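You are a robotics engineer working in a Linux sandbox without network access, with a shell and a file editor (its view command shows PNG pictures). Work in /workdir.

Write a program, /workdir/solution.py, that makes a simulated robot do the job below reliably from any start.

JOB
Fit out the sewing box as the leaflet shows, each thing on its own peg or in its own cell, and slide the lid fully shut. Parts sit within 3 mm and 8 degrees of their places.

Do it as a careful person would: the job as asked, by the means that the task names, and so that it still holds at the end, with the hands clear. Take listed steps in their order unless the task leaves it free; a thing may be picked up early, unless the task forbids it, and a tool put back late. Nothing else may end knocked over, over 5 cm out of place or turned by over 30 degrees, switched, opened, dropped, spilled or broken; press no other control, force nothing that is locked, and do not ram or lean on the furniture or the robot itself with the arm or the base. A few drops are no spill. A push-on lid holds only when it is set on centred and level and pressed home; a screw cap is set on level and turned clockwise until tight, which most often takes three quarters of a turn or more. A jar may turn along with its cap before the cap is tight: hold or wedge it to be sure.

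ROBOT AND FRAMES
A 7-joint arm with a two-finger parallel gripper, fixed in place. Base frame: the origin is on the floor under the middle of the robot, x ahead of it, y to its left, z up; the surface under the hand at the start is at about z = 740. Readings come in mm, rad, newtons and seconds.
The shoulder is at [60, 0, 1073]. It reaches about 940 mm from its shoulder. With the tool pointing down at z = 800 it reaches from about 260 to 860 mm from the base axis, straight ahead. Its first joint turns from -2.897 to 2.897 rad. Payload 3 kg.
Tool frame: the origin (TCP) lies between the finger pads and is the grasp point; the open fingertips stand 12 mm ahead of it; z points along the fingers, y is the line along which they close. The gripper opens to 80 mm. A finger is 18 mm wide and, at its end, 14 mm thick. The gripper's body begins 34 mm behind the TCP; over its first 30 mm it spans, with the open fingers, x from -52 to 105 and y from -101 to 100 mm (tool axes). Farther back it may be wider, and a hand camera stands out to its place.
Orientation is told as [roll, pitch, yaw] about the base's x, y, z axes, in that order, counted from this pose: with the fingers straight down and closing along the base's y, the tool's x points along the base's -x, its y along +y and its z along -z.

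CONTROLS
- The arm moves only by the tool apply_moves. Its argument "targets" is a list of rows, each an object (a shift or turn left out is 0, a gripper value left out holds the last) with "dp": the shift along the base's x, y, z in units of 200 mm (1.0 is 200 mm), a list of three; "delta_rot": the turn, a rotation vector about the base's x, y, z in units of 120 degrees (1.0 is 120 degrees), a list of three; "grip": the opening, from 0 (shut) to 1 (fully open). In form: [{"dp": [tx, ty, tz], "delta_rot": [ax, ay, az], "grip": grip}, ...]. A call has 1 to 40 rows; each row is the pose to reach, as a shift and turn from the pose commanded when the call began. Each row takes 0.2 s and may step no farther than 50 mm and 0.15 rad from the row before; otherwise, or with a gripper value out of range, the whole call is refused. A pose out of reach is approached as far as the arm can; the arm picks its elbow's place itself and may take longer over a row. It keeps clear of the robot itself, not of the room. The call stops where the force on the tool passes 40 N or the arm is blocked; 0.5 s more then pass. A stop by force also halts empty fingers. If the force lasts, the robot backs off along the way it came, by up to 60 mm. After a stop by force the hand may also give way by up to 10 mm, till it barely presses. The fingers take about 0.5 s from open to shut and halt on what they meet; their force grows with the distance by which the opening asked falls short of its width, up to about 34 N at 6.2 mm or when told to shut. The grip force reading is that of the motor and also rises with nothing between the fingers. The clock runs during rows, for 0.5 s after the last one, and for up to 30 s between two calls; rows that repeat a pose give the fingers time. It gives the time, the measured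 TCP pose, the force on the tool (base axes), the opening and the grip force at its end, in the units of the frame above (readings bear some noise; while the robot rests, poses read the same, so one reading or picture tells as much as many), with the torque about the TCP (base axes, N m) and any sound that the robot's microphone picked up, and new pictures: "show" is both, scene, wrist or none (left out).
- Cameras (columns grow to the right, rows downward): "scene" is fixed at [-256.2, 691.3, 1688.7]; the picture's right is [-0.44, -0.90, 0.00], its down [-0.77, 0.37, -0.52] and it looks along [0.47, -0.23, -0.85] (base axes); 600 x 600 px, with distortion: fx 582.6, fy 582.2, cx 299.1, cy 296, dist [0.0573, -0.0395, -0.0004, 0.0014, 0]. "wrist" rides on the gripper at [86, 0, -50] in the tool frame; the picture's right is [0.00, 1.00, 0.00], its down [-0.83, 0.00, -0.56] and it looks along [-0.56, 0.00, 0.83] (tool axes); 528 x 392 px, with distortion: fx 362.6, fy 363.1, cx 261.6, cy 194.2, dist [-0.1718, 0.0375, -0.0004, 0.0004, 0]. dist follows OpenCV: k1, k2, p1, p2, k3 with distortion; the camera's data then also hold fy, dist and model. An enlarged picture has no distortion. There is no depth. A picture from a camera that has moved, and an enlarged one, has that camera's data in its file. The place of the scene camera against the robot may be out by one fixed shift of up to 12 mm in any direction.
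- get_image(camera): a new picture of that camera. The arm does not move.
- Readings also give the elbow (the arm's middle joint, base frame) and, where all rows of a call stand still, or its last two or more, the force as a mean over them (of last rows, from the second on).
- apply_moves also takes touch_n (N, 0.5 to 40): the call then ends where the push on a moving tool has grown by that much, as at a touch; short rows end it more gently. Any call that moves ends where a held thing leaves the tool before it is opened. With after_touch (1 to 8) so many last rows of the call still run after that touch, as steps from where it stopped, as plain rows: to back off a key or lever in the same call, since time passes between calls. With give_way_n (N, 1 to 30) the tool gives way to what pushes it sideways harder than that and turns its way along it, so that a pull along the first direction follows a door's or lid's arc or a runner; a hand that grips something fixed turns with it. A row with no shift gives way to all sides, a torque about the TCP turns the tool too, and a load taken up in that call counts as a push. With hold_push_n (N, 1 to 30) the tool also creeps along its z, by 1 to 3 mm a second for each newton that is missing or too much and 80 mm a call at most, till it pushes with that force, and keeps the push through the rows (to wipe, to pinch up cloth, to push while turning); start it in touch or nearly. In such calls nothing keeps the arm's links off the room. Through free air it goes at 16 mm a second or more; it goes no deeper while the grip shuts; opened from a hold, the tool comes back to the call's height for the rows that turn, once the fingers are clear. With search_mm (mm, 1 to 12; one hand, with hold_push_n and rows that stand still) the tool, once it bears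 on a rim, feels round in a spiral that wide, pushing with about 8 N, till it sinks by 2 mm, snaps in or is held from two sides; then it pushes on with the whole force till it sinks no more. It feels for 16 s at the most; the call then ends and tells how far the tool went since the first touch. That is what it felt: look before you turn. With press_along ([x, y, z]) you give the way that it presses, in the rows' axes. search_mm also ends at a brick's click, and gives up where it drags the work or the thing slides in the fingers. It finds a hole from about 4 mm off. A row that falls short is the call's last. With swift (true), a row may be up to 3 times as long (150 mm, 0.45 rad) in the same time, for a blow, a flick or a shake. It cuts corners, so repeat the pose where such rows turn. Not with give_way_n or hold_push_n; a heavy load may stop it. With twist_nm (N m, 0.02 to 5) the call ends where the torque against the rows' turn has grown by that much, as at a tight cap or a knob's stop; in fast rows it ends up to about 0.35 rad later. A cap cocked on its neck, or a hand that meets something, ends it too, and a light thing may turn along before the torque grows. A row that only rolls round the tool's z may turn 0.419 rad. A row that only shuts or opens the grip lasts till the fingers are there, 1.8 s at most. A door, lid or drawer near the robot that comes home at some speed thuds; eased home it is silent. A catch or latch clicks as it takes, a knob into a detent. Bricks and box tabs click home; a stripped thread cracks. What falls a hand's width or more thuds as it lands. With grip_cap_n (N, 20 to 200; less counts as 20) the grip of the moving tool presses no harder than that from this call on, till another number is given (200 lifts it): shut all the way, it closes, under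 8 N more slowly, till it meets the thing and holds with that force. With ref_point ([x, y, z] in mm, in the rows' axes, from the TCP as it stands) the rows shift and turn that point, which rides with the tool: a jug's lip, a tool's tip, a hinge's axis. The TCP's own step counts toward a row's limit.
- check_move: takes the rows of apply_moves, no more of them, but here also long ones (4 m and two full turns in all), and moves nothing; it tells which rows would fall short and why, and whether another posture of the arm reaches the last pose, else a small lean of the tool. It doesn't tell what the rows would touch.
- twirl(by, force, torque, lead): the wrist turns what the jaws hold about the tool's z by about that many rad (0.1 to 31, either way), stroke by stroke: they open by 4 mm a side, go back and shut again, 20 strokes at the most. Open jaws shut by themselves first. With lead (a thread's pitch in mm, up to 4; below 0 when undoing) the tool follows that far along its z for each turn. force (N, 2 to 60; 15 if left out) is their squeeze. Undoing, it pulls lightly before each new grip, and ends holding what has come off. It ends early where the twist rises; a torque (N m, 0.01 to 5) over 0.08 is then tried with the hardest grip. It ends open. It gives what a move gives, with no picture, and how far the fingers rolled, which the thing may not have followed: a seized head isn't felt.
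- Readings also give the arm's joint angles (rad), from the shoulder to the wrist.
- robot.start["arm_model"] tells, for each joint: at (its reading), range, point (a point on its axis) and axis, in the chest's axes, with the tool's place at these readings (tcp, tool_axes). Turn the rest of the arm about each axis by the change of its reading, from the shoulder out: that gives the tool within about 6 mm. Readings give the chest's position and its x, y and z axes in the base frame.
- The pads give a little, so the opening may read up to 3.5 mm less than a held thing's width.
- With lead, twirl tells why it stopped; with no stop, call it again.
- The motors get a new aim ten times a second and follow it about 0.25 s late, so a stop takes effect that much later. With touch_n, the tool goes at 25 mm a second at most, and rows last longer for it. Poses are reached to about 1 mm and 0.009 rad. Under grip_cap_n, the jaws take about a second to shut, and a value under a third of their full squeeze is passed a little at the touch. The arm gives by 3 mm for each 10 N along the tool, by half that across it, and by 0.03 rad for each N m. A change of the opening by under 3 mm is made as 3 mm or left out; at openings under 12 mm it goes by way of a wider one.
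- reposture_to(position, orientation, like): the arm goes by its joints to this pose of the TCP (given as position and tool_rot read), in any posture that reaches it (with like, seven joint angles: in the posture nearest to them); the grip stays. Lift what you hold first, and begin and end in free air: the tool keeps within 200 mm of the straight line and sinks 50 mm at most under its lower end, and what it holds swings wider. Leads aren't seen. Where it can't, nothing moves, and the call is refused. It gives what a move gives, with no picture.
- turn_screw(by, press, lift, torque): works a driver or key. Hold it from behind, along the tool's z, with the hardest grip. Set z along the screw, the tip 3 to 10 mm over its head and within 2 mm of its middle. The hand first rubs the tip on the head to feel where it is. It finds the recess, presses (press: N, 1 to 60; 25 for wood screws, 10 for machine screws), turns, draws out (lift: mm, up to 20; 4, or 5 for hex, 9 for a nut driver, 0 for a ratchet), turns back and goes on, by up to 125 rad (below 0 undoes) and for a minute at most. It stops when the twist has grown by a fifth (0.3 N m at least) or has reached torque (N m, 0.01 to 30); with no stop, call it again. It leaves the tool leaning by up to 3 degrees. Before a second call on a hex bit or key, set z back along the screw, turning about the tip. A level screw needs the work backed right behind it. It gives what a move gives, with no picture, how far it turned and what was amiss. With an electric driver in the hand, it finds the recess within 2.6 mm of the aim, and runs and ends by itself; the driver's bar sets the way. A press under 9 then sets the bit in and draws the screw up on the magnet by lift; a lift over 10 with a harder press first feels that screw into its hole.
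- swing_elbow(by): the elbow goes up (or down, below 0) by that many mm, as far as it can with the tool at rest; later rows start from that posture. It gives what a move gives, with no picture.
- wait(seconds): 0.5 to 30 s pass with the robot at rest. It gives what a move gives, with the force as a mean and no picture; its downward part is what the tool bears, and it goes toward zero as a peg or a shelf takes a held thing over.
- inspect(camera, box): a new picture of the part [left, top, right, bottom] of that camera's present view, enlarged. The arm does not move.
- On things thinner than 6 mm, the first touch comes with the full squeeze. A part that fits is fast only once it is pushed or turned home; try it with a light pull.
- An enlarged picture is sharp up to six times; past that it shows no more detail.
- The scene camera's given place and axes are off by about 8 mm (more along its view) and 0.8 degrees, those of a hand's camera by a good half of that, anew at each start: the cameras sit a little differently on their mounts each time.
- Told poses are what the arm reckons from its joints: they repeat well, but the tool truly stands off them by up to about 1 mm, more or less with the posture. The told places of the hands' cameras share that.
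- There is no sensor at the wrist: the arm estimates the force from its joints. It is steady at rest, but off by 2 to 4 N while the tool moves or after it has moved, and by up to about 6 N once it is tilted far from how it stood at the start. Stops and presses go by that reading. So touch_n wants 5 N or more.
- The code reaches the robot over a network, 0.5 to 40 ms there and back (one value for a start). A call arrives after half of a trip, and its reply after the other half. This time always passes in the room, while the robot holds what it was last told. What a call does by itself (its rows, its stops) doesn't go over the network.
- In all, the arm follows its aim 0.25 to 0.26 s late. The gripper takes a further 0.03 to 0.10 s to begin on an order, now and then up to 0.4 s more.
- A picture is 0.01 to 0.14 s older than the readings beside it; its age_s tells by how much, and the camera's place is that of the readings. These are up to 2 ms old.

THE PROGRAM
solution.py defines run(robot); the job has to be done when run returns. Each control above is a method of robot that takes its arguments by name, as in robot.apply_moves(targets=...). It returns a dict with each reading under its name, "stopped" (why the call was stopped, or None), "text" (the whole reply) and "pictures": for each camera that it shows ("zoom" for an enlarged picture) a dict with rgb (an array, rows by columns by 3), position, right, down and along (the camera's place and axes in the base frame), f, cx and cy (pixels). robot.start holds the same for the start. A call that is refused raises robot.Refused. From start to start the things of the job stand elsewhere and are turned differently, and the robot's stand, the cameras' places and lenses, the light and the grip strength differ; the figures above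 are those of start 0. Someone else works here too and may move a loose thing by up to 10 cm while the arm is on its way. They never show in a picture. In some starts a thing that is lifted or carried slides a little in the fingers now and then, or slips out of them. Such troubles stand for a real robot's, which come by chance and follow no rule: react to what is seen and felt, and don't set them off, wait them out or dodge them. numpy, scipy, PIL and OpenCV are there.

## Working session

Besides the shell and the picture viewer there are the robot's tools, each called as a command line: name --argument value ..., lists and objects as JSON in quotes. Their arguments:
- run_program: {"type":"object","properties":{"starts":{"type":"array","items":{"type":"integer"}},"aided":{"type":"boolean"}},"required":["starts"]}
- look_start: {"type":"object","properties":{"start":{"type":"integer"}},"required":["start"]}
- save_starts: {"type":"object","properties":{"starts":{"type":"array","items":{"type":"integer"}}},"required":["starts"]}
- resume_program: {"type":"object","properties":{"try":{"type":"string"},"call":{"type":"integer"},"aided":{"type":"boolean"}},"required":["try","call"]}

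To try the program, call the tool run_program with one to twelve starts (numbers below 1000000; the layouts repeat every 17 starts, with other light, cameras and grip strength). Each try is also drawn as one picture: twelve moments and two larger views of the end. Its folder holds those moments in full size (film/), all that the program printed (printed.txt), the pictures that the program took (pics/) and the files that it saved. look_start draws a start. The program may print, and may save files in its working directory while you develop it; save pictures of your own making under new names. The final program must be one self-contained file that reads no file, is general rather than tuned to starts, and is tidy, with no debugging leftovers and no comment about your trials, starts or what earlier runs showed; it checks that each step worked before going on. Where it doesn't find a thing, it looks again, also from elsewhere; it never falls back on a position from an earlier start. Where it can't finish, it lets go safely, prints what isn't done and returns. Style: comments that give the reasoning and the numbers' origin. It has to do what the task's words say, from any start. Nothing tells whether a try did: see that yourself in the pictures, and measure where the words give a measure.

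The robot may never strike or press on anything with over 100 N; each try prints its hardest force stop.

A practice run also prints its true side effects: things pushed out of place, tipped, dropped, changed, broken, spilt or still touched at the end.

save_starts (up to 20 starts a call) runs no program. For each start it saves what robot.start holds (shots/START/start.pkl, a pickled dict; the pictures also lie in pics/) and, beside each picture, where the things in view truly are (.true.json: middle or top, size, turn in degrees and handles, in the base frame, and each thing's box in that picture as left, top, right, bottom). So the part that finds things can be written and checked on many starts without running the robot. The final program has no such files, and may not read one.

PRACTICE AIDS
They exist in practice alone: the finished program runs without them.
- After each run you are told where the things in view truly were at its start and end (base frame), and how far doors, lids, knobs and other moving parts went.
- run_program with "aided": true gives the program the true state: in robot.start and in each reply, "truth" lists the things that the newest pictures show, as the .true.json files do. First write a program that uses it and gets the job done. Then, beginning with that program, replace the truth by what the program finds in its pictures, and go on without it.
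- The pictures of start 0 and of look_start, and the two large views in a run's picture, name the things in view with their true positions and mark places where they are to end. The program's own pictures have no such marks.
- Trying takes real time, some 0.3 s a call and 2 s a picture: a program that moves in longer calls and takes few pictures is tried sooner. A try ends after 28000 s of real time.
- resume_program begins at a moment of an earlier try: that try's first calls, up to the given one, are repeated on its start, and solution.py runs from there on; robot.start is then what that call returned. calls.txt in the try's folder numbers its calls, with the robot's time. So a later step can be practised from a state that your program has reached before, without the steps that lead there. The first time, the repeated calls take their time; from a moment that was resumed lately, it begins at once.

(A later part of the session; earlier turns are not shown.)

```bash
cd /workdir && cat src/c_vision.py; cat dev/trace.py dev/rp.py dev/sm.py; cat build.py
```

```text
# ---------------------------------------------------------------- pictures

# The wrist camera in the tool frame, from its told place beside the TCP's reading.
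MOUNT = frame(Y, (-0.827, 0, -0.5622), (-0.5622, 0, 0.827), (86.2, 0, -50.5))

# Hue from, hue to (degrees) and least saturation, once the board is given its
# usual blue.  Taken from pictures of the kit, with room for shade and glare.
COLOURS = {
    "board": (192, 236, 0.17), "pink": (300, 346, 0.28), "orange": (5, 31, 0.60),
    "green": (100, 175, 0.30), "purple": (243, 290, 0.32), "brass": (20, 100, 0.35),
    "yellow": (39, 62, 0.45), "red": (345, 372, 0.45), "wood": (20, 46, 0.17),
    "brown": (-25, 38, 0.20), "deep blue": (195, 230, 0.30),
}
BOARD_BLUE = np.array([0.725, 0.99, 1.32])
PLAN_HALF, PLAN_STEP = 1200, 2
MARGIN = 40     # px by which a picture grows all round as its distortion is taken out


def finger_shape(opening):
    """Pads, shanks and mounts of both fingers in the tool frame, a little oversize."""
    fingers = Shape(1)
    for s in (-1, 1):
        for low, high, top, bottom in ((-0.5, 16, -8, 13.5), (4, 22, -16, -8), (9, 28, -40, -16)):
            fingers.solid((-11, 11), (s * (opening / 2 + low), s * (opening / 2 + high)), (top, bottom))
    return fingers


@lru_cache(maxsize=2)
def lens_maps(fx, fy, cx, cy, dist, width, height):
    """Maps that take the distortion out."""
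    told = np.array([[fx, 0, cx], [0, fy, cy], [0, 0, 1]])
    plain = np.array([[fx, 0, cx + MARGIN], [0, fx, cy + MARGIN], [0, 0, 1]])
    return cv2.initUndistortRectifyMap(told, np.array(dist), None, plain,
                                       (width + 2 * MARGIN, height + 2 * MARGIN), cv2.CV_32FC1)


def told_pose(picture):
    return frame(picture["right"], picture["down"], picture["along"], picture["position"])


def sample(image, pixels):
    """The image's values at the nearest pixels."""
    u = np.clip(np.rint(pixels[..., 0]).astype(int), 0, image.shape[1] - 1)
    v = np.clip(np.rint(pixels[..., 1]).astype(int), 0, image.shape[0] - 1)
    return image[v, u]


def warmth(rgb):
    return (rgb[..., 0] + rgb[..., 1] - 2 * rgb[..., 2]) / (rgb[..., 0] + rgb[..., 1] + rgb[..., 2] + 10)


class Camera:
    """What has been learned about a camera: its mount's error, its colour cast,
    and how clearly it shows edges (1 for a good camera)."""

    def __init__(self):
        self.error = np.eye(4)
        self.clarity = 1.0
        self.gains = np.ones(3)
        self.table_warmth = 0.0

    def balance(self, pictures):
        pixels = np.vstack([p["rgb"][::4, ::4].reshape(-1, 3) for p in pictures]).astype(float)
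        blue = pixels[(pixels[:, 2] > 1.25 * pixels[:, 0] + 5) & (pixels[:, 1] > pixels[:, 0])]
        if len(blue) > 200:
            tint = np.median(blue / blue.mean(1, keepdims=True), axis=0)
            self.gains = BOARD_BLUE / tint
        pixels *= self.gains
        pale = warmth(pixels[pixels.mean(1) > 80])
        if (abs(pale) < 0.06).sum() > 200:
            self.table_warmth = np.median(pale[abs(pale) < 0.06])


class View:
    """One picture, free of distortion, with the pose that it was taken from."""

    def __init__(self, picture, camera, opening=None):
        self.camera = camera
        self.told = told_pose(picture)
        self.tool = self.told @ inv(MOUNT)
        self.fingers = None if opening is None else finger_shape(opening)
        self.f, self.centre = picture["f"], np.array([picture["cx"], picture["cy"]])
        self.rgb = picture["rgb"]
        height, width = self.rgb.shape[:2]
        rows, columns = np.indices((height, width))
        if "dist" in picture:
            columns, rows = lens_maps(self.f, picture["fy"], *self.centre, tuple(picture["dist"]),
                                      width, height)
            self.rgb = cv2.remap(self.rgb, columns, rows, cv2.INTER_CUBIC, borderMode=cv2.BORDER_REPLICATE)
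            self.centre = self.centre + MARGIN
        self.valid = (columns > 2) & (columns < width - 3) & (rows > 2) & (rows < height - 3)
        self.valid[[0, -1]] = self.valid[:, [0, -1]] = False
        self.masks = {}

    @property
    def pose(self):
        return self.told @ self.camera.error

    @property
    def eye(self):
        return self.pose[:3, 3]

    def project(self, points):
        pose = self.pose
        local = (points - pose[:3, 3]) @ pose[:3, :3]
        return self.f * local[..., :2] / np.maximum(local[..., 2:], 1) + self.centre

    def meet(self, pixels, z):
        """Where the lines of sight through these pixels reach height z."""
        rays = np.c_[(pixels - self.centre) / self.f, np.ones(len(pixels))] @ self.pose[:3, :3].T
        return self.eye + rays * (z - self.eye[2]) / np.minimum(rays[:, 2:], -1e-3)

    def scale(self, point):
        """Pixels per mm at a point."""
        return self.f / max((point - self.eye) @ self.pose[:3, 2], 20)

    def sees(self, points, cover=()):
        """Which points are in the picture and behind neither fingers nor cover."""
        seen = sample(self.valid, self.project(points))
        screens = [(thing.shape, thing.pose) for thing in cover]
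        for shape, pose in screens + [(self.fingers, self.tool)] * bool(self.fingers):
            if not seen.any():
                break
            back = inv(pose)
            local, eye = carry(back, points[seen]), carry(back, self.eye)
            if shape is self.fingers or (norm(np.cross(unit(local - eye), shape.middle - eye), axis=1)
                                         < shape.radius).any():
                seen[seen] = ~shape.hides(local, eye)
        return seen

    def from_above(self, image, z):
        """The image laid on the level z, as a plan of the robot's surroundings."""
        corners = np.float32([(0, 0), (400, 0), (400, 300), (0, 300)])
        onto = np.float32((self.meet(corners, z)[:, :2] + PLAN_HALF) / PLAN_STEP)
        size = (2 * PLAN_HALF // PLAN_STEP,) * 2
        return cv2.warpPerspective(image * self.valid, cv2.getPerspectiveTransform(corners, onto), size)

    @cached_property
    def tones(self):
        """The picture with the root taken, so that edges in shade count too."""
        return cv2.GaussianBlur(np.sqrt(self.rgb.astype(np.float32) + 4), (0, 0), 0.7)

    def mask(self, colour):
        """How much each pixel has this colour, from 0 to 255."""
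        if colour not in self.masks:
            rgb = cv2.GaussianBlur(self.rgb, (0, 0), 0.8) * self.camera.gains.astype(np.float32)
            hue, saturation, _ = cv2.split(cv2.cvtColor(rgb, cv2.COLOR_RGB2HSV))
            if colour == "cream":
                # A bobbin is about 0.07 warmer than the table, wood 0.3 or more.
                warmer = warmth(rgb) - self.camera.table_warmth
                share = ramp(warmer, 0.015, 0.04) * ramp(warmer, 0.27, 0.2)
            else:
                low, high, least = COLOURS[colour]
                off = abs(wrap(hue - (low + high) / 2)) - (high - low) / 2
                share = ramp(off, 3, -3) * ramp(saturation, least - 0.06, least + 0.06)
            if colour == "brass":
                share = np.maximum(share, self.rgb[..., 1] > 235)       # it mirrors the lamps
            self.masks[colour] = (255 * share).astype(np.uint8)
        return self.masks[colour]

    @cached_property
    def plain_board(self):
        """Pixels well inside the board, whose printed grid is no edge of a thing."""
        board = cv2.morphologyEx(self.mask("board"), cv2.MORPH_CLOSE, np.ones((3, 3)))
        return cv2.erode(board, np.ones((5, 5))) > 200

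    @cached_property
    def grain(self):
        """Edge normals as complex numbers of twice their angle, for a quick search."""
        gx, gy = (cv2.Sobel(self.tones, cv2.CV_32F, *order, scale=1 / 8) for order in ((1, 0), (0, 1)))
        xx, yy, xy = (gx * gx).sum(2), (gy * gy).sum(2), (gx * gy).sum(2)
        power = xx + yy
        weight = ~self.plain_board / (power + 0.5 * cv2.GaussianBlur(power, (0, 0), 1.5) + 0.08)
        both = cv2.GaussianBlur(np.dstack([xx - yy, 2 * xy]) * weight[..., None], (0, 0), 1.0)
        return both.view(np.complex64)[..., 0]

    def edges_across(self, pixels, normals, reach, most):
        """The strongest edges within reach along each normal: offsets (px) and weights."""
        offsets = np.arange(-np.ceil(reach) - 1, np.ceil(reach) + 1.1, 0.5)
        spots = pixels[:, None] + normals[:, None] * offsets[:, None]
        aside = 1.3 * (normals @ [[0, 1], [-1, 0]])[:, None]
        left, middle, right = (cv2.remap(self.tones, (spots + s * aside).astype(np.float32), None,
                                         cv2.INTER_LINEAR, borderMode=cv2.BORDER_REPLICATE)
                               for s in (-1, 0, 1))
        mean = (left + middle + right) / 3
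        slope = norm(mean[:, 2:] - mean[:, :-2], axis=2)
        askew = norm(left - right, axis=2)[:, 2:-2] / 2.6
        before, peak, after = slope[:, :-2], slope[:, 1:-1], slope[:, 2:]
        where = offsets[2:-2] + 0.25 * (before - after) / np.minimum(before - 2 * peak + after, -1e-6)
        weight = peak ** 2 / (peak ** 2 + 4 * askew ** 2 + 0.05) * (0.6 + 0.4 * np.tanh(peak))
        weight *= (peak >= before) & (peak > after) & ~sample(self.plain_board, spots[:, 2:-2])
        best = np.argsort(-weight, axis=1)[:, :most]
        weight = np.take_along_axis(weight, best, 1)
        return np.where(weight > 0, np.take_along_axis(where, best, 1), 0), weight


# ------------------------------------------------------------ fitting poses

class Match:
    """A shape's outline in one view, with the picture's edges found near it."""

    def __init__(self, view, shape, pose, cover, reach):
        points, ways, outward = shape.outline(carry(inv(pose), view.eye))
        points, ways = carry(pose, points), ways @ pose[:3, :3].T
        pixels = view.project(points)
        tangents = view.project(points + 0.1 * ways) - pixels
        centre = carry(pose, shape.middle)
        self.view, self.scale = view, view.scale(centre)
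        keep = view.sees(points, cover) & (norm(tangents, axis=1) > 0.025 * self.scale)
        self.count = keep.sum()
        if not self.count:
            return
        self.pixels, self.points = pixels[keep], points[keep]
        normals = unit(tangents[keep]) @ [[0, 1], [-1, 0]]
        side = (view.project(self.points + 0.1 * outward[keep] @ pose[:3, :3].T) - self.pixels) * normals
        self.normals = normals
        self.outward = normals * np.sign(side.sum(1).round(6))[:, None]
        span = max(2.0, reach * self.scale)
        self.offsets, self.weights = view.edges_across(self.pixels, normals, span, 3 + int(span / 3))
        # How each sample moves along its normal (px) as the pose is nudged.
        axes = view.pose[:3, :3]
        local = (self.points - view.eye) @ axes
        pull = np.c_[normals, -(normals * local[:, :2]).sum(1) / local[:, 2]] * view.f / local[:, 2:]
        self.by_camera = -np.c_[pull, np.cross(local, pull)]
        pull = pull @ axes.T
        self.by_pose = np.c_[pull, np.cross(self.points - centre, pull)]

    def nearest(self, moved, width):
        """Each sample's likeliest edge after moving so far: its offset and weight."""
        weights = self.weights * np.exp(-0.5 * ((self.offsets - moved[:, None]) / width) ** 2)
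        best = np.arange(self.count), weights.argmax(1)
        return self.offsets[best], weights[best]

    def width(self, mm):
        return np.hypot(0.6, mm * self.scale)


def match_all(views, shape, pose, cover, reach):
    matches = [Match(view, shape, pose, cover, reach) for view in views]
    return [match for match in matches if match.count]


def best_step(matches, spread, reach):
    """The nudge that lays the outline best on the edges, by shrinking random search.

    Plain descent would catch on the wrong one of two parallel edges.
    """
    mean, root = np.zeros(6), np.eye(6)
    picks = [RANDOM.permutation(m.count)[:500 // len(matches)] for m in matches]
    for mm in reach * np.array([0.25, 0.18, 0.12, 0.08, 0.05, 0.04]):
        trials = mean + RANDOM.normal(size=(700, 6)) @ root.T
        score = -0.5 * (trials ** 2).sum(1)
        for m, pick in zip(matches, picks):
            pitch = m.width(mm) / 2
            bins = np.arange(-reach * m.scale - 4, reach * m.scale + 4, pitch)
            near = np.exp(-0.125 * ((m.offsets[pick, None] - bins[:, None]) / pitch) ** 2)
            table = (m.weights[pick, None] * near).max(2)
            moved = trials @ (m.by_pose[pick] @ spread).T
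            index = np.clip(np.rint((moved - bins[0]) / pitch).astype(int), 0, len(bins) - 1)
            score += table[np.arange(len(pick)), index].sum(1)
        elite = trials[np.argsort(-score)[:30]]
        mean, root = elite[:10].mean(0), np.linalg.cholesky(1.5 * np.cov(elite.T) + 1e-4 * np.eye(6))
    return spread @ mean


def spread_of(shifts, degrees, along=np.eye(3), about=np.eye(3), lever=np.zeros(3)):
    """How far a pose may be off, along three axes and about three, as a matrix.
    The lever runs from the point that the thing turns about to its middle."""
    spread = np.zeros((6, 6))
    spread[:3, :3], spread[3:, 3:] = along * shifts, about * np.radians(degrees)
    spread[:3, 3:] = np.cross(spread[3:, 3:].T, lever).T
    return spread


def refine(shape, pose, views, spread, cover=()):
    """The pose near the given one that fits the views' edges best."""
    reach = min(16.0, 2.2 * max(norm(spread[:3], 2), shape.radius * norm(spread[3:], 2)))
    total = np.zeros(6)
    while reach > 2.5:
        matches = match_all(views, shape, pose, cover, reach)
        if not matches:
            return pose
        step = best_step(matches, spread * (1 if not total.any() else 0.3), reach)
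        pose, total = nudge(pose, step, carry(pose, shape.middle)), total + step
        reach *= 0.3
    for mm in (0.6, 0.3, 0.2):
        matches = match_all(views, shape, pose, cover, 3 * mm)
        # Neighbouring samples err together, so each counts as good to 1.5 px only.
        prior = inv(spread @ spread.T) * 1.5 ** 2
        step = np.zeros(6)
        for _ in range(3):
            left, right = prior.copy(), -prior @ total
            for m in matches:
                offsets, weights = m.nearest(m.by_pose @ step, m.width(mm))
                left += m.by_pose.T * weights @ m.by_pose
                right += m.by_pose.T * weights @ offsets
            step = np.linalg.solve(left, right)
        pose, total = nudge(pose, step, carry(pose, shape.middle)), total + step
    return pose


def calibrate(camera, shape, pose, views, cover=()):
    """Learn the camera's error on its mount from a thing seen with the hand turned
    in several ways; gives the thing's pose.  Each view is first fitted alone,
    because the error (up to about 10 mm and 0.8 degrees) puts them at odds."""
    alone = [refine(shape, pose, [view], spread_of(6, 1), cover) for view in views]
    prior = np.diag(np.r_[[30] * 3, [0.003, 0.003, 0.2], [10] * 3, [0.02] * 3] ** -2.0)
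    for mm in (0.6, 0.6, 0.4, 0.3, 0.2):
        left, right, centre = prior.copy(), np.zeros(12), carry(pose, shape.middle)
        for view, own in zip(views, alone):
            for m in match_all([view], shape, own, cover, 3 * mm):
                offsets, weights = m.nearest(np.zeros(m.count), m.width(mm))
                offsets = offsets + m.by_pose @ np.r_[carry(own, shape.middle) - centre, rotvec(pose, own)]
                both = np.c_[m.by_pose, m.by_camera]
                left += both.T * weights @ both
                right += both.T * weights @ offsets
        step = np.linalg.solve(left, right)
        pose = nudge(pose, step[:6], centre)
        camera.error = camera.error @ nudge(np.eye(4), step[6:], np.zeros(3))
        alone = [refine(shape, pose, [view], spread_of(1, 0.2), cover) for view in views]
    return pose




# ======================= development trace (not part of the final program)
import time as _time, pickle as _pickle, traceback as _tb, resource as _res
np.set_printoptions(suppress=True, precision=1, linewidth=200)
_S = {"pics": [], "events": [], "job": None, "truth": [], "clock": 0}
_out = open("trace.txt", "w")
def _say(*a):
    print(f"[{_S['clock']:.0f}s p{len(_S['pics'])}]", *a, file=_out, flush=True)
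class _Spy:
    def __init__(self, robot): self.r = robot; self.start = robot.start; self.Refused = robot.Refused
    def __getattr__(self, name):
        def call(**k):
            r = getattr(self.r, name)(**k); _S["clock"] = r.get("clock", _S["clock"])
            for c, p in r.get("pictures", {}).items():
                _S["pics"].append((c, {a: b for a, b in p.items() if a != "rgb"}, _S["job"].arm.opening if _S["job"] else 80))
            if r.get("truth"): _S["truth"] = r["truth"]
            if name == "apply_moves" and (r["stopped"] or "out of reach" in r["text"]):
                _say("   STOP", str(r["stopped"])[:110], r["position"], r["ft_force"], r["gripper_width"], [l[:150] for l in r["text"].split("\n") if "reach" in l or "sound" in l])
            elif name == "apply_moves" and "sound" in r["text"]:
                _say("   ", [l[:150] for l in r["text"].split("\n") if "sound" in l])
            if name == "check_move" and _S.get("cm", 0) < 3: _S["cm"] = _S.get("cm", 0) + 1; _say("check", {a: b for a, b in r.items() if a != "pictures"})
            return r
        return call
def _event(name, part=None, **k):
    b = _S["job"].bench
    _S["events"].append(dict(name=name, pic=len(_S["pics"]), part=None if part is None else b.parts.index(part), poses=[None if p.pose is None else p.pose.copy() for p in b.parts],
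        held=None if b.held is None else b.parts.index(b.held), hold=None if b.hold is None else b.hold.copy(), tool=b.arm.pose.copy(), truth=_S["truth"], **k))
def _true(part):
    key = {"box": "sewing box", "divider holder": "XX", "bobbin": "cream bobbin", "tape measure": "tape"}.get(part.kind.name, part.kind.name.replace(" reel", " silk"))
    ts = [t for t in _S["truth"] if key in t["name"]]
    if not ts or part.pose is None: return ""
    t = min(ts, key=lambda t: norm(part.middle - t["centre"]))
    return f"| est-true {part.middle - t['centre']} tilt {t['tilt']} yaw {t['yaw']}"
def _where(part):
    if part.pose is None: return "NONE"
    return f"{carry(inv(_S['job'].box.pose), part.middle)} tilt {angle(part.pose[:3, 2], Z):.0f} yaw {heading(part.pose[:3, 0]):.0f}"
def _tool(T):
    return f"(tilt {angle(T[:3, 2], -Z):.0f} spin {spin(T):.0f} r {norm((T[:3, 3] - SHOULDER)[:2]):.0f})"
def _wrap(cls, name, after):
    if not hasattr(cls, name): return
    f = getattr(cls, name)
    def g(self, *a, **k):
        before = _S["job"].bench.hold if _S["job"] else None
        r = f(self, *a, **k); _S["before"] = before; after(self, r, *a); return r
    setattr(cls, name, g)
def _stock(b, r):
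    _S["camera"] = (b.camera.error, b.camera.gains, b.camera.table_warmth); _S["board"] = b.board
    _S["extras"] = [[(t.shape.solids, t.pose) for t in ts] for ts in (b.ground, b.leaflet, b.clutter)]
    _say("stock box", b.box.pose[:3, 3], "offset", b.arm.offset, " ".join(_S.pop("sc", [])), "leaflet", len(b.leaflet), "missing", [p.kind.name for p in b.parts if p.pose is None]); _event("stock")
_wrap(Bench, "take_stock", _stock)
_wrap(Bench, "fit", lambda b, r, part, *a: _S.setdefault("sc", []).append(f"fit{r[0]:.2f}"))
_wrap(Bench, "find", lambda b, r, part, *a: _S.setdefault("sc", []).append("find" + ",".join(f"{x[0]:.2f}" for x in r[:3])))
def _loc(b, r, part, *a):
    e = part.errors() if r and hasattr(part, "errors") and part.base.pose is not None else (99, 0)
    _say("locate", part.kind.name, " ".join(_S.pop("sc", [])[-6:]), _where(part) if e[0] > 9 else f"HOME err {e[0]:.1f} mm {e[1]:.1f} deg {carry(inv(part.home), part.middle) - part.shape.middle}", _true(part)); _event("locate", part)
_wrap(Bench, "locate", _loc)
_wrap(Job, "choose", lambda j, r, part: _say(f"  plan final={r[1]} cost {r[0].cost:.1f} grip {r[0].grip.cost:.1f} w {r[0].grip.width} rooms {np.array(r[0].rooms)}", *map(_tool, r[0].tools)))
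_wrap(Job, "grasp", lambda j, r, part, *a: (_say("  grasp", r, "opening", j.arm.opening), _event("pick", part)))
def _hold(j, r, view):
    h0, h1, m = _S["before"], j.bench.hold, j.bench.held.shape.middle
    _say(f"  hold {r:.2f} moved {view.tool[:3, :3] @ (carry(h1, m) - carry(h0, m))} turned {np.degrees(rotvec(h0, h1))} w {j.arm.opening}", _true(j.bench.held)); _event("hold", j.bench.held)
_wrap(Job, "measure_hold", _hold)
def _track(b, r, part, views):
    last = _S.get("box"); _S["box"] = b.box.pose
    if not r or (last is not None and norm((last - b.box.pose)[:3, 3]) > 0.9): _say("  track", part.kind.name, r, f"{likeness(part.kind, part.pose, views, b.cover(part)):.2f}", b.box.pose[:3, 3], f"{heading(b.box.pose[:3, 0]):.1f}"); _event("track", part)
_wrap(Bench, "track", _track)
_wrap(Bench, "watch_box", lambda b, r, *a: _say("  watch", (inv(a[0]) @ r)[:3, 3] if a else r[:3, 3] - b.box.pose[:3, 3], "force", b.arm.force))
_wrap(Bench, "find_tab", lambda b, r, part, *a: _say("  tab", _where(part), _true(part)))
_wrap(Job, "lid_depth", lambda j, r: _say(f"  lid depth {r:.1f}", carry(inv(j.lid_pose(0)), j.lid.pose[:3, 3]), np.degrees(rotvec(j.lid_pose(0), j.lid.pose))))
_wrap(Job, "recheck", lambda j, r: (_say("recheck", " ".join(_S.pop("sc", [])), [f"{p.errors()[0]:.1f}" for p in j.steps if p.pose is not None and p.base.pose is not None]), _event("recheck")))
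_let = Job.let_go
def _let_go(self, *a):
    part = self.bench.held; P = self.arm.pose @ self.bench.hold
    _say("  let go", "off home", carry(inv(part.home), carry(P, part.shape.middle)) - part.shape.middle if hasattr(part, "home") else "", "force", self.arm.force); _event("let", part)
    return _let(self, *a)
Job.let_go = _let_go
_init = Job.__init__
def _new(self, robot):
    _init(self, robot); _S["job"] = self
    if _ONLY is not None: self.steps = [p for i, p in enumerate(self.steps) if i in _ONLY]
Job.__init__ = _new
_run = run
def run(robot):
    try:
        _run(_Spy(robot))
    except Exception:
        _say(_tb.format_exc()); print(_tb.format_exc()[-600:])
    finally:
        u = _res.getrusage(_res.RUSAGE_SELF); _say(f"end cpu {u.ru_utime:.0f}s mem {u.ru_maxrss / 1000:.0f} MB")
        _S.pop("job"); _pickle.dump(_S, open("trace.pkl", "wb"))
from lib import *
import cv2
exec(src('z'))
class Replay:
    def __init__(s,d):
        d=f'/workdir/runs/{d}'; s.S=S=pickle.load(open(d+'/trace.pkl','rb')); s.ev=S['events']
        s.files=[f for f in sorted(glob.glob(d+'/pics/*.png'),key=lambda f:int(f.split('/')[-1].split('_')[0])) if not f.split('/')[-1].startswith('000')]
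        class R: start=pickle.load(open('/workdir/shots/0/start.pkl','rb'))
        s.job=Job(R()); s.b=b=s.job.bench; b.camera.error,b.camera.gains,b.camera.table_warmth=S['camera']; b.board=S['board']
        def mk(sol,pose):
            sh=Shape(1); sh.solids=sol; return Thing(sh,pose)
        b.ground,b.leaflet,b.clutter=[[mk(*t) for t in ts] for ts in S['extras']]
    def view(s,n):
        "n counts from 1, as p<n> in the trace"
        c,p,o=s.S['pics'][n-1]; return View(dict(p,rgb=cv2.imread(s.files[n-1])[:,:,::-1].copy()),s.b.camera,o)
    def at(s,e):
        b=s.b
        for p,P in zip(b.parts,e['poses']): p.pose=None if P is None else P.copy()
        b.held=None if e['held'] is None else b.parts[e['held']]; b.hold=e['hold']; b.arm.pose=b.arm.aim=e['tool']
        return None if e['part'] is None else b.parts[e['part']]
    def event(s,pic,name=None): return [e for e in s.ev if e['pic']==pic and name in (None,e['name'])][0]
import sys,re,glob
def short(l):
    l=re.sub(r'stopped in row (\d+): the force on the tool changed.*?lies on the r',r'touch r\1',l); l=re.sub(r'\s+',' ',l); l=l.replace('[ ','[').replace(' ]',']').replace('est-true','e').replace('off home','').replace('final=','')
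    return l[:200]
def vec(l,key): return [float(x) for x in re.search(re.escape(key)+r' *\[([^\]]*)\]',l).group(1).split()]
for d in sys.argv[1:]:
  for f in sorted(glob.glob(f'/workdir/runs/{d}/trace.txt')):
    L=open(f).read().split('\n'); print('==',f.split('/')[-2]); i=0; ok=[]
    while i<len(L):
        b=L[i:i+8]; b=[x for x in b]; n=6
        if len(b)>1 and '  tab ' in b[1]: b.pop(1); n+=1
        k=[j for j,x in enumerate(b[:6]) if 'track' in x and 'True' in x]
        for j in k[::-1]: b.pop(j); n+=1
        if len(b)>=6 and 'locate' in b[0] and 'final=True' in b[1] and 'grasp True' in b[2] and ' hold ' in b[3] and 'let go' in b[4] and 'HOME' in b[5]:
            mv=max(map(abs,vec(b[3],'moved'))); sc=lambda l:max(map(float,re.findall(r'(?:fit|find)(0\.\d\d)',l)[-2:])); err=float(re.search(r'err (\S+)',b[5]).group(1))
            et=max(map(abs,vec(b[3],'est-true'))) if 'est-true' in b[3] else 0
            if mv<1.6 and et<2 and err<2.5:
                ok.append(f"{b[0].split('locate ')[1][:3]} {sc(b[0])*100:.0f}/{sc(b[5])*100:.0f} {err}"); i+=n; continue
        if ok: print('   ok:',', '.join(ok)); ok=[]
        l=L[i]; i+=1
        if l and not any(w in l for w in ('grasp True','stock box')) and not ('watch' in l and max(map(abs,vec(l,'watch')))<2): print(short(l))
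import sys,glob
s=''.join(open(f).read() for f in sorted(glob.glob('/workdir/src/*.py')))
if len(sys.argv)>1:
    s+='\n_ONLY = %s\n'%(sys.argv[2] if len(sys.argv)>2 else None)+open('/workdir/dev/trace.py').read()
    for f in sys.argv[3:]: s+=open(f).read()
compile(s,'solution.py','exec'); open('/workdir/solution.py','w').write(s); print(len(s.split('\n')),'lines')
```

```bash
cd /workdir && cat dev/sub.py dev/lib.py dev/x3.py dev/x11.py dev/x12.py dev/x5.py | cut -c1-260; ls runs | tail -20; ls runs/016_start3 | head
```

```text
def sub(f,a,b):
    f='/workdir/src/'+f if '/' not in f else f
    s=open(f).read(); assert s.count(a)==1,(f,a,s.count(a)); open(f,'w').write(s.replace(a,b))
import sys,pickle,glob,json,time
sys.path.insert(0,'/workdir'); sys.path.insert(0,'/workdir/meas')
from mont import mont
import numpy as np
np.set_printoptions(suppress=True,precision=2,linewidth=220)
def src(upto='z'):
    return ''.join(open(f).read() for f in sorted(glob.glob('/workdir/src/*.py')) if f.split('/')[-1][0]<=upto)
def survey(s):
    d=glob.glob(f'/workdir/runs/01[01]_start{s}')[0]
    L=pickle.load(open(d+'/log.pkl','rb')); D={}; n='start'
    for c,p,*r in L:
        if c=='name': n=p
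        else: D.setdefault(n,[]).append(p)
    truth,c,yaw=pickle.load(open(d+'/truth.pkl','rb'))
    return D,truth,c,yaw
def draw(view,items,scale=1,crop=None):
    """items: (shape,pose)"""
    import cv2
    from numpy.linalg import inv
    im=view.rgb[:,:,::-1]; o=np.zeros(2)
    if crop is not None:
        c=view.project(np.array(crop[0],float)); h=int(crop[1]*view.scale(np.array(crop[0],float))); o=np.round(c-h)
        im=cv2.getRectSubPix(np.ascontiguousarray(im),(2*h+1,2*h+1),(float(o[0]+h),float(o[1]+h))); scale=crop[2]/(2*h+1)
    im=cv2.resize(im,None,fx=scale,fy=scale,interpolation=cv2.INTER_CUBIC)
    for shape,pose in items:
        P=shape.outline((inv(pose)@np.r_[view.eye,1])[:3])[0]; P=P@pose[:3,:3].T+pose[:3,3]; P=P[view.sees(P)]
        for u in view.project(P)-o:
            cv2.circle(im,tuple(np.round(((u+.5)*scale-.5)*16).astype(int)),8,(0,255,0),-1,cv2.LINE_AA,4)
    return im
from rp import *
from multiprocessing import Pool
def seated(b,p,views):
    cover=b.cover(p); mm=0.6 if p.guided else 2.5
    pose=refine(p.shape,p.home,views,spread_of((mm,mm,0.4),(0.5,0.5,0.5 if p.guided else 3)),cover)
    return likeness(p.kind,pose,views,cover),pose
def one(d):
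    R=Replay(d); b=R.b; out=[]
    for e in R.ev:
        if e['name']!='locate': continue
        p=R.at(e)
        if not hasattr(p,'home') or p.base.pose is None: continue
        key={"bobbin":"cream bobbin","tape measure":"tape"}.get(p.kind.name,p.kind.name.replace(" reel"," silk"))
        def true_off(q):
            key={"bobbin":"cream bobbin","tape measure":"tape"}.get(q.kind.name,q.kind.name.replace(" reel"," silk"))
            return min([norm(carry(q.home,q.shape.middle)-t['centre']) for t in e['truth'] if key in t['name']]+[99])
        if true_off(p)>8: continue
        views=[R.view(e['pic']-1),R.view(e['pic'])]
        if norm(views[0].meet(views[0].centre[None],770)-carry(p.home,p.shape.middle))>60: continue
        s,P=seated(b,p,views); out.append((p.kind.name,1,s,d,e['pic'],carry(inv(p.home)@P,p.shape.middle)-p.shape.middle))
        for q in R.job.steps:
            if q is not p and q.base.pose is not None and b.in_box(carry(q.home,q.shape.middle)) and true_off(q)>20 and norm(q.home[:2,3]-p.home[:2,3])<75:
                s,P=seated(b,q,views); out.append((q.kind.name,0,s,d,e['pic'],None))
    return out
if __name__=='__main__':
    res=sum(Pool(4).map(one,['015_start0','015_start1']+[f'016_start{s}' for s in (1,3,6,8,12,16)]),[])
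    pickle.dump(res,open('x3.pkl','wb'))
    for k in sorted({r[0] for r in res}):
        print(k,'present',' '.join(f"{r[2]*100:.0f}{'*' if 'start8' in r[3] else ''}" for r in sorted(res,key=lambda r:r[2]) if r[0]==k and r[1])[:150])
        print('    absent',' '.join(f"{r[2]*100:.0f}" for r in sorted(res,key=lambda r:-r[2]) if r[0]==k and not r[1])[:60])
from rp import *
R=Replay('016_start16'); b=R.b; ims=[]
for pic in (30,52,53,54,56):
    e=R.event(pic,'hold'); p=R.at(e); v=R.view(pic); ax=v.tool[:3,:3]; pads=carry(v.tool,(0,0,TIP-5)); line=[]
    along=np.c_[np.cross(ax[:,1],Z),ax[:,1],Z]; best=(0,0)
    for pv in range(-30,31,6):
        P=nudge(p.pose,np.r_[0,0,0,np.radians(pv)*ax[:,1]],pads)
        P=refine(p.shape,P,[v],spread_of((0.3,0.3,1),(0.5,3,0.5),along,ax,p.middle-pads)); s=likeness(p.kind,P,[v]); line.append(f'{angle(P[:3,2],Z):.0f}:{s*100:.0f}')
        if s>best[0]: best=(s,P)
    print(pic,' '.join(line)); ims.append(draw(v,[(p.shape,best[1])])[:,224:384])
cv2.imwrite('/workdir/v/a.png',cv2.resize(np.hstack(ims),None,fx=1.7,fy=1.7))
from rp import *
for d in ['015_start0','016_start1','016_start3','016_start12']:
    R=Replay(d); b=R.b; b.scene.balance([pickle.load(open(f'/workdir/shots/{d.split("start")[1]}/start.pkl','rb'))['pictures']['scene']])
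    n=[n for n,(c,p,o) in enumerate(R.S['pics']) if c=='zoom'][0]
    R.at([e for e in R.ev if e['pic']<=n][-1]); c,p,o=R.S['pics'][n]
    views=[View(dict(p,rgb=cv2.imread(R.files[n])[:,:,::-1].copy()),b.scene)]; t=time.time()
    starts=[b.box.pose @ shift(x, y) for x, y in grid(*[np.arange(-36, 37, 12)] * 2)]
    poses=[refine(BOX.shape,s,views,spread_of(5,(0.5,0.5,1))) for s in starts]
    sc=[likeness(BOX,P,views,b.known(b.box)) for P in poses]
    print(d,f'{time.time()-t:.0f}s',[(round(sc[i],2),tuple((poses[i]-b.box.pose)[:3,3].round())) for i in np.argsort(sc)[::-1][:7]])
from rp import *
def state(d,name,k=0):
    R=Replay(d); b=R.b; j=R.job
    e=[e for e in R.ev if e['name']=='locate' and b.parts[e['part']].kind.name==name and e['pic']>20][k]; p=R.at(e); return R,b,j,p
def show(j,p,txt):
    t=time.time(); pl,f=j.choose(p); print(txt,f,f'{pl.cost:.1f} gcost {pl.grip.cost:.1f} w {pl.grip.width}',np.array(pl.rooms),[round(angle(T[:3,2],-Z)) for T in pl.tools],f'{time.time()-t:.1f}s')
if __name__=='__main__':
    R,b,j,p=state('016_start6','thimble'); show(j,p,'thimble')
    R,b,j,p=state('016_start16','purple reel'); o=j.steps[4]; P,O=p.pose,o.pose; ax=b.board[:3,0]
    for do,dp in ((0,0),(-20,0),(0,20),(0,200),(-200,0),(-200,20),(20,200),(-20,200)):
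        o.pose=shift(*do*ax)@O; p.pose=shift(*dp*ax)@P
        if abs(do)<100: show(j,o,f'{do},{dp} orange')
        if abs(dp)<100: show(j,p,f'{do},{dp} purple')
011_start29
011_start30
011_start31
011_start32
011_start33
012_start0
013_start0
013_start5
013_start7
014_start0
014_start16
014_start5
015_start0
015_start1
016_start1
016_start12
016_start16
016_start3
016_start6
016_start8
calls.txt
film
film.png
pics
printed.txt
solution.py
trace.pkl
trace.txt
```

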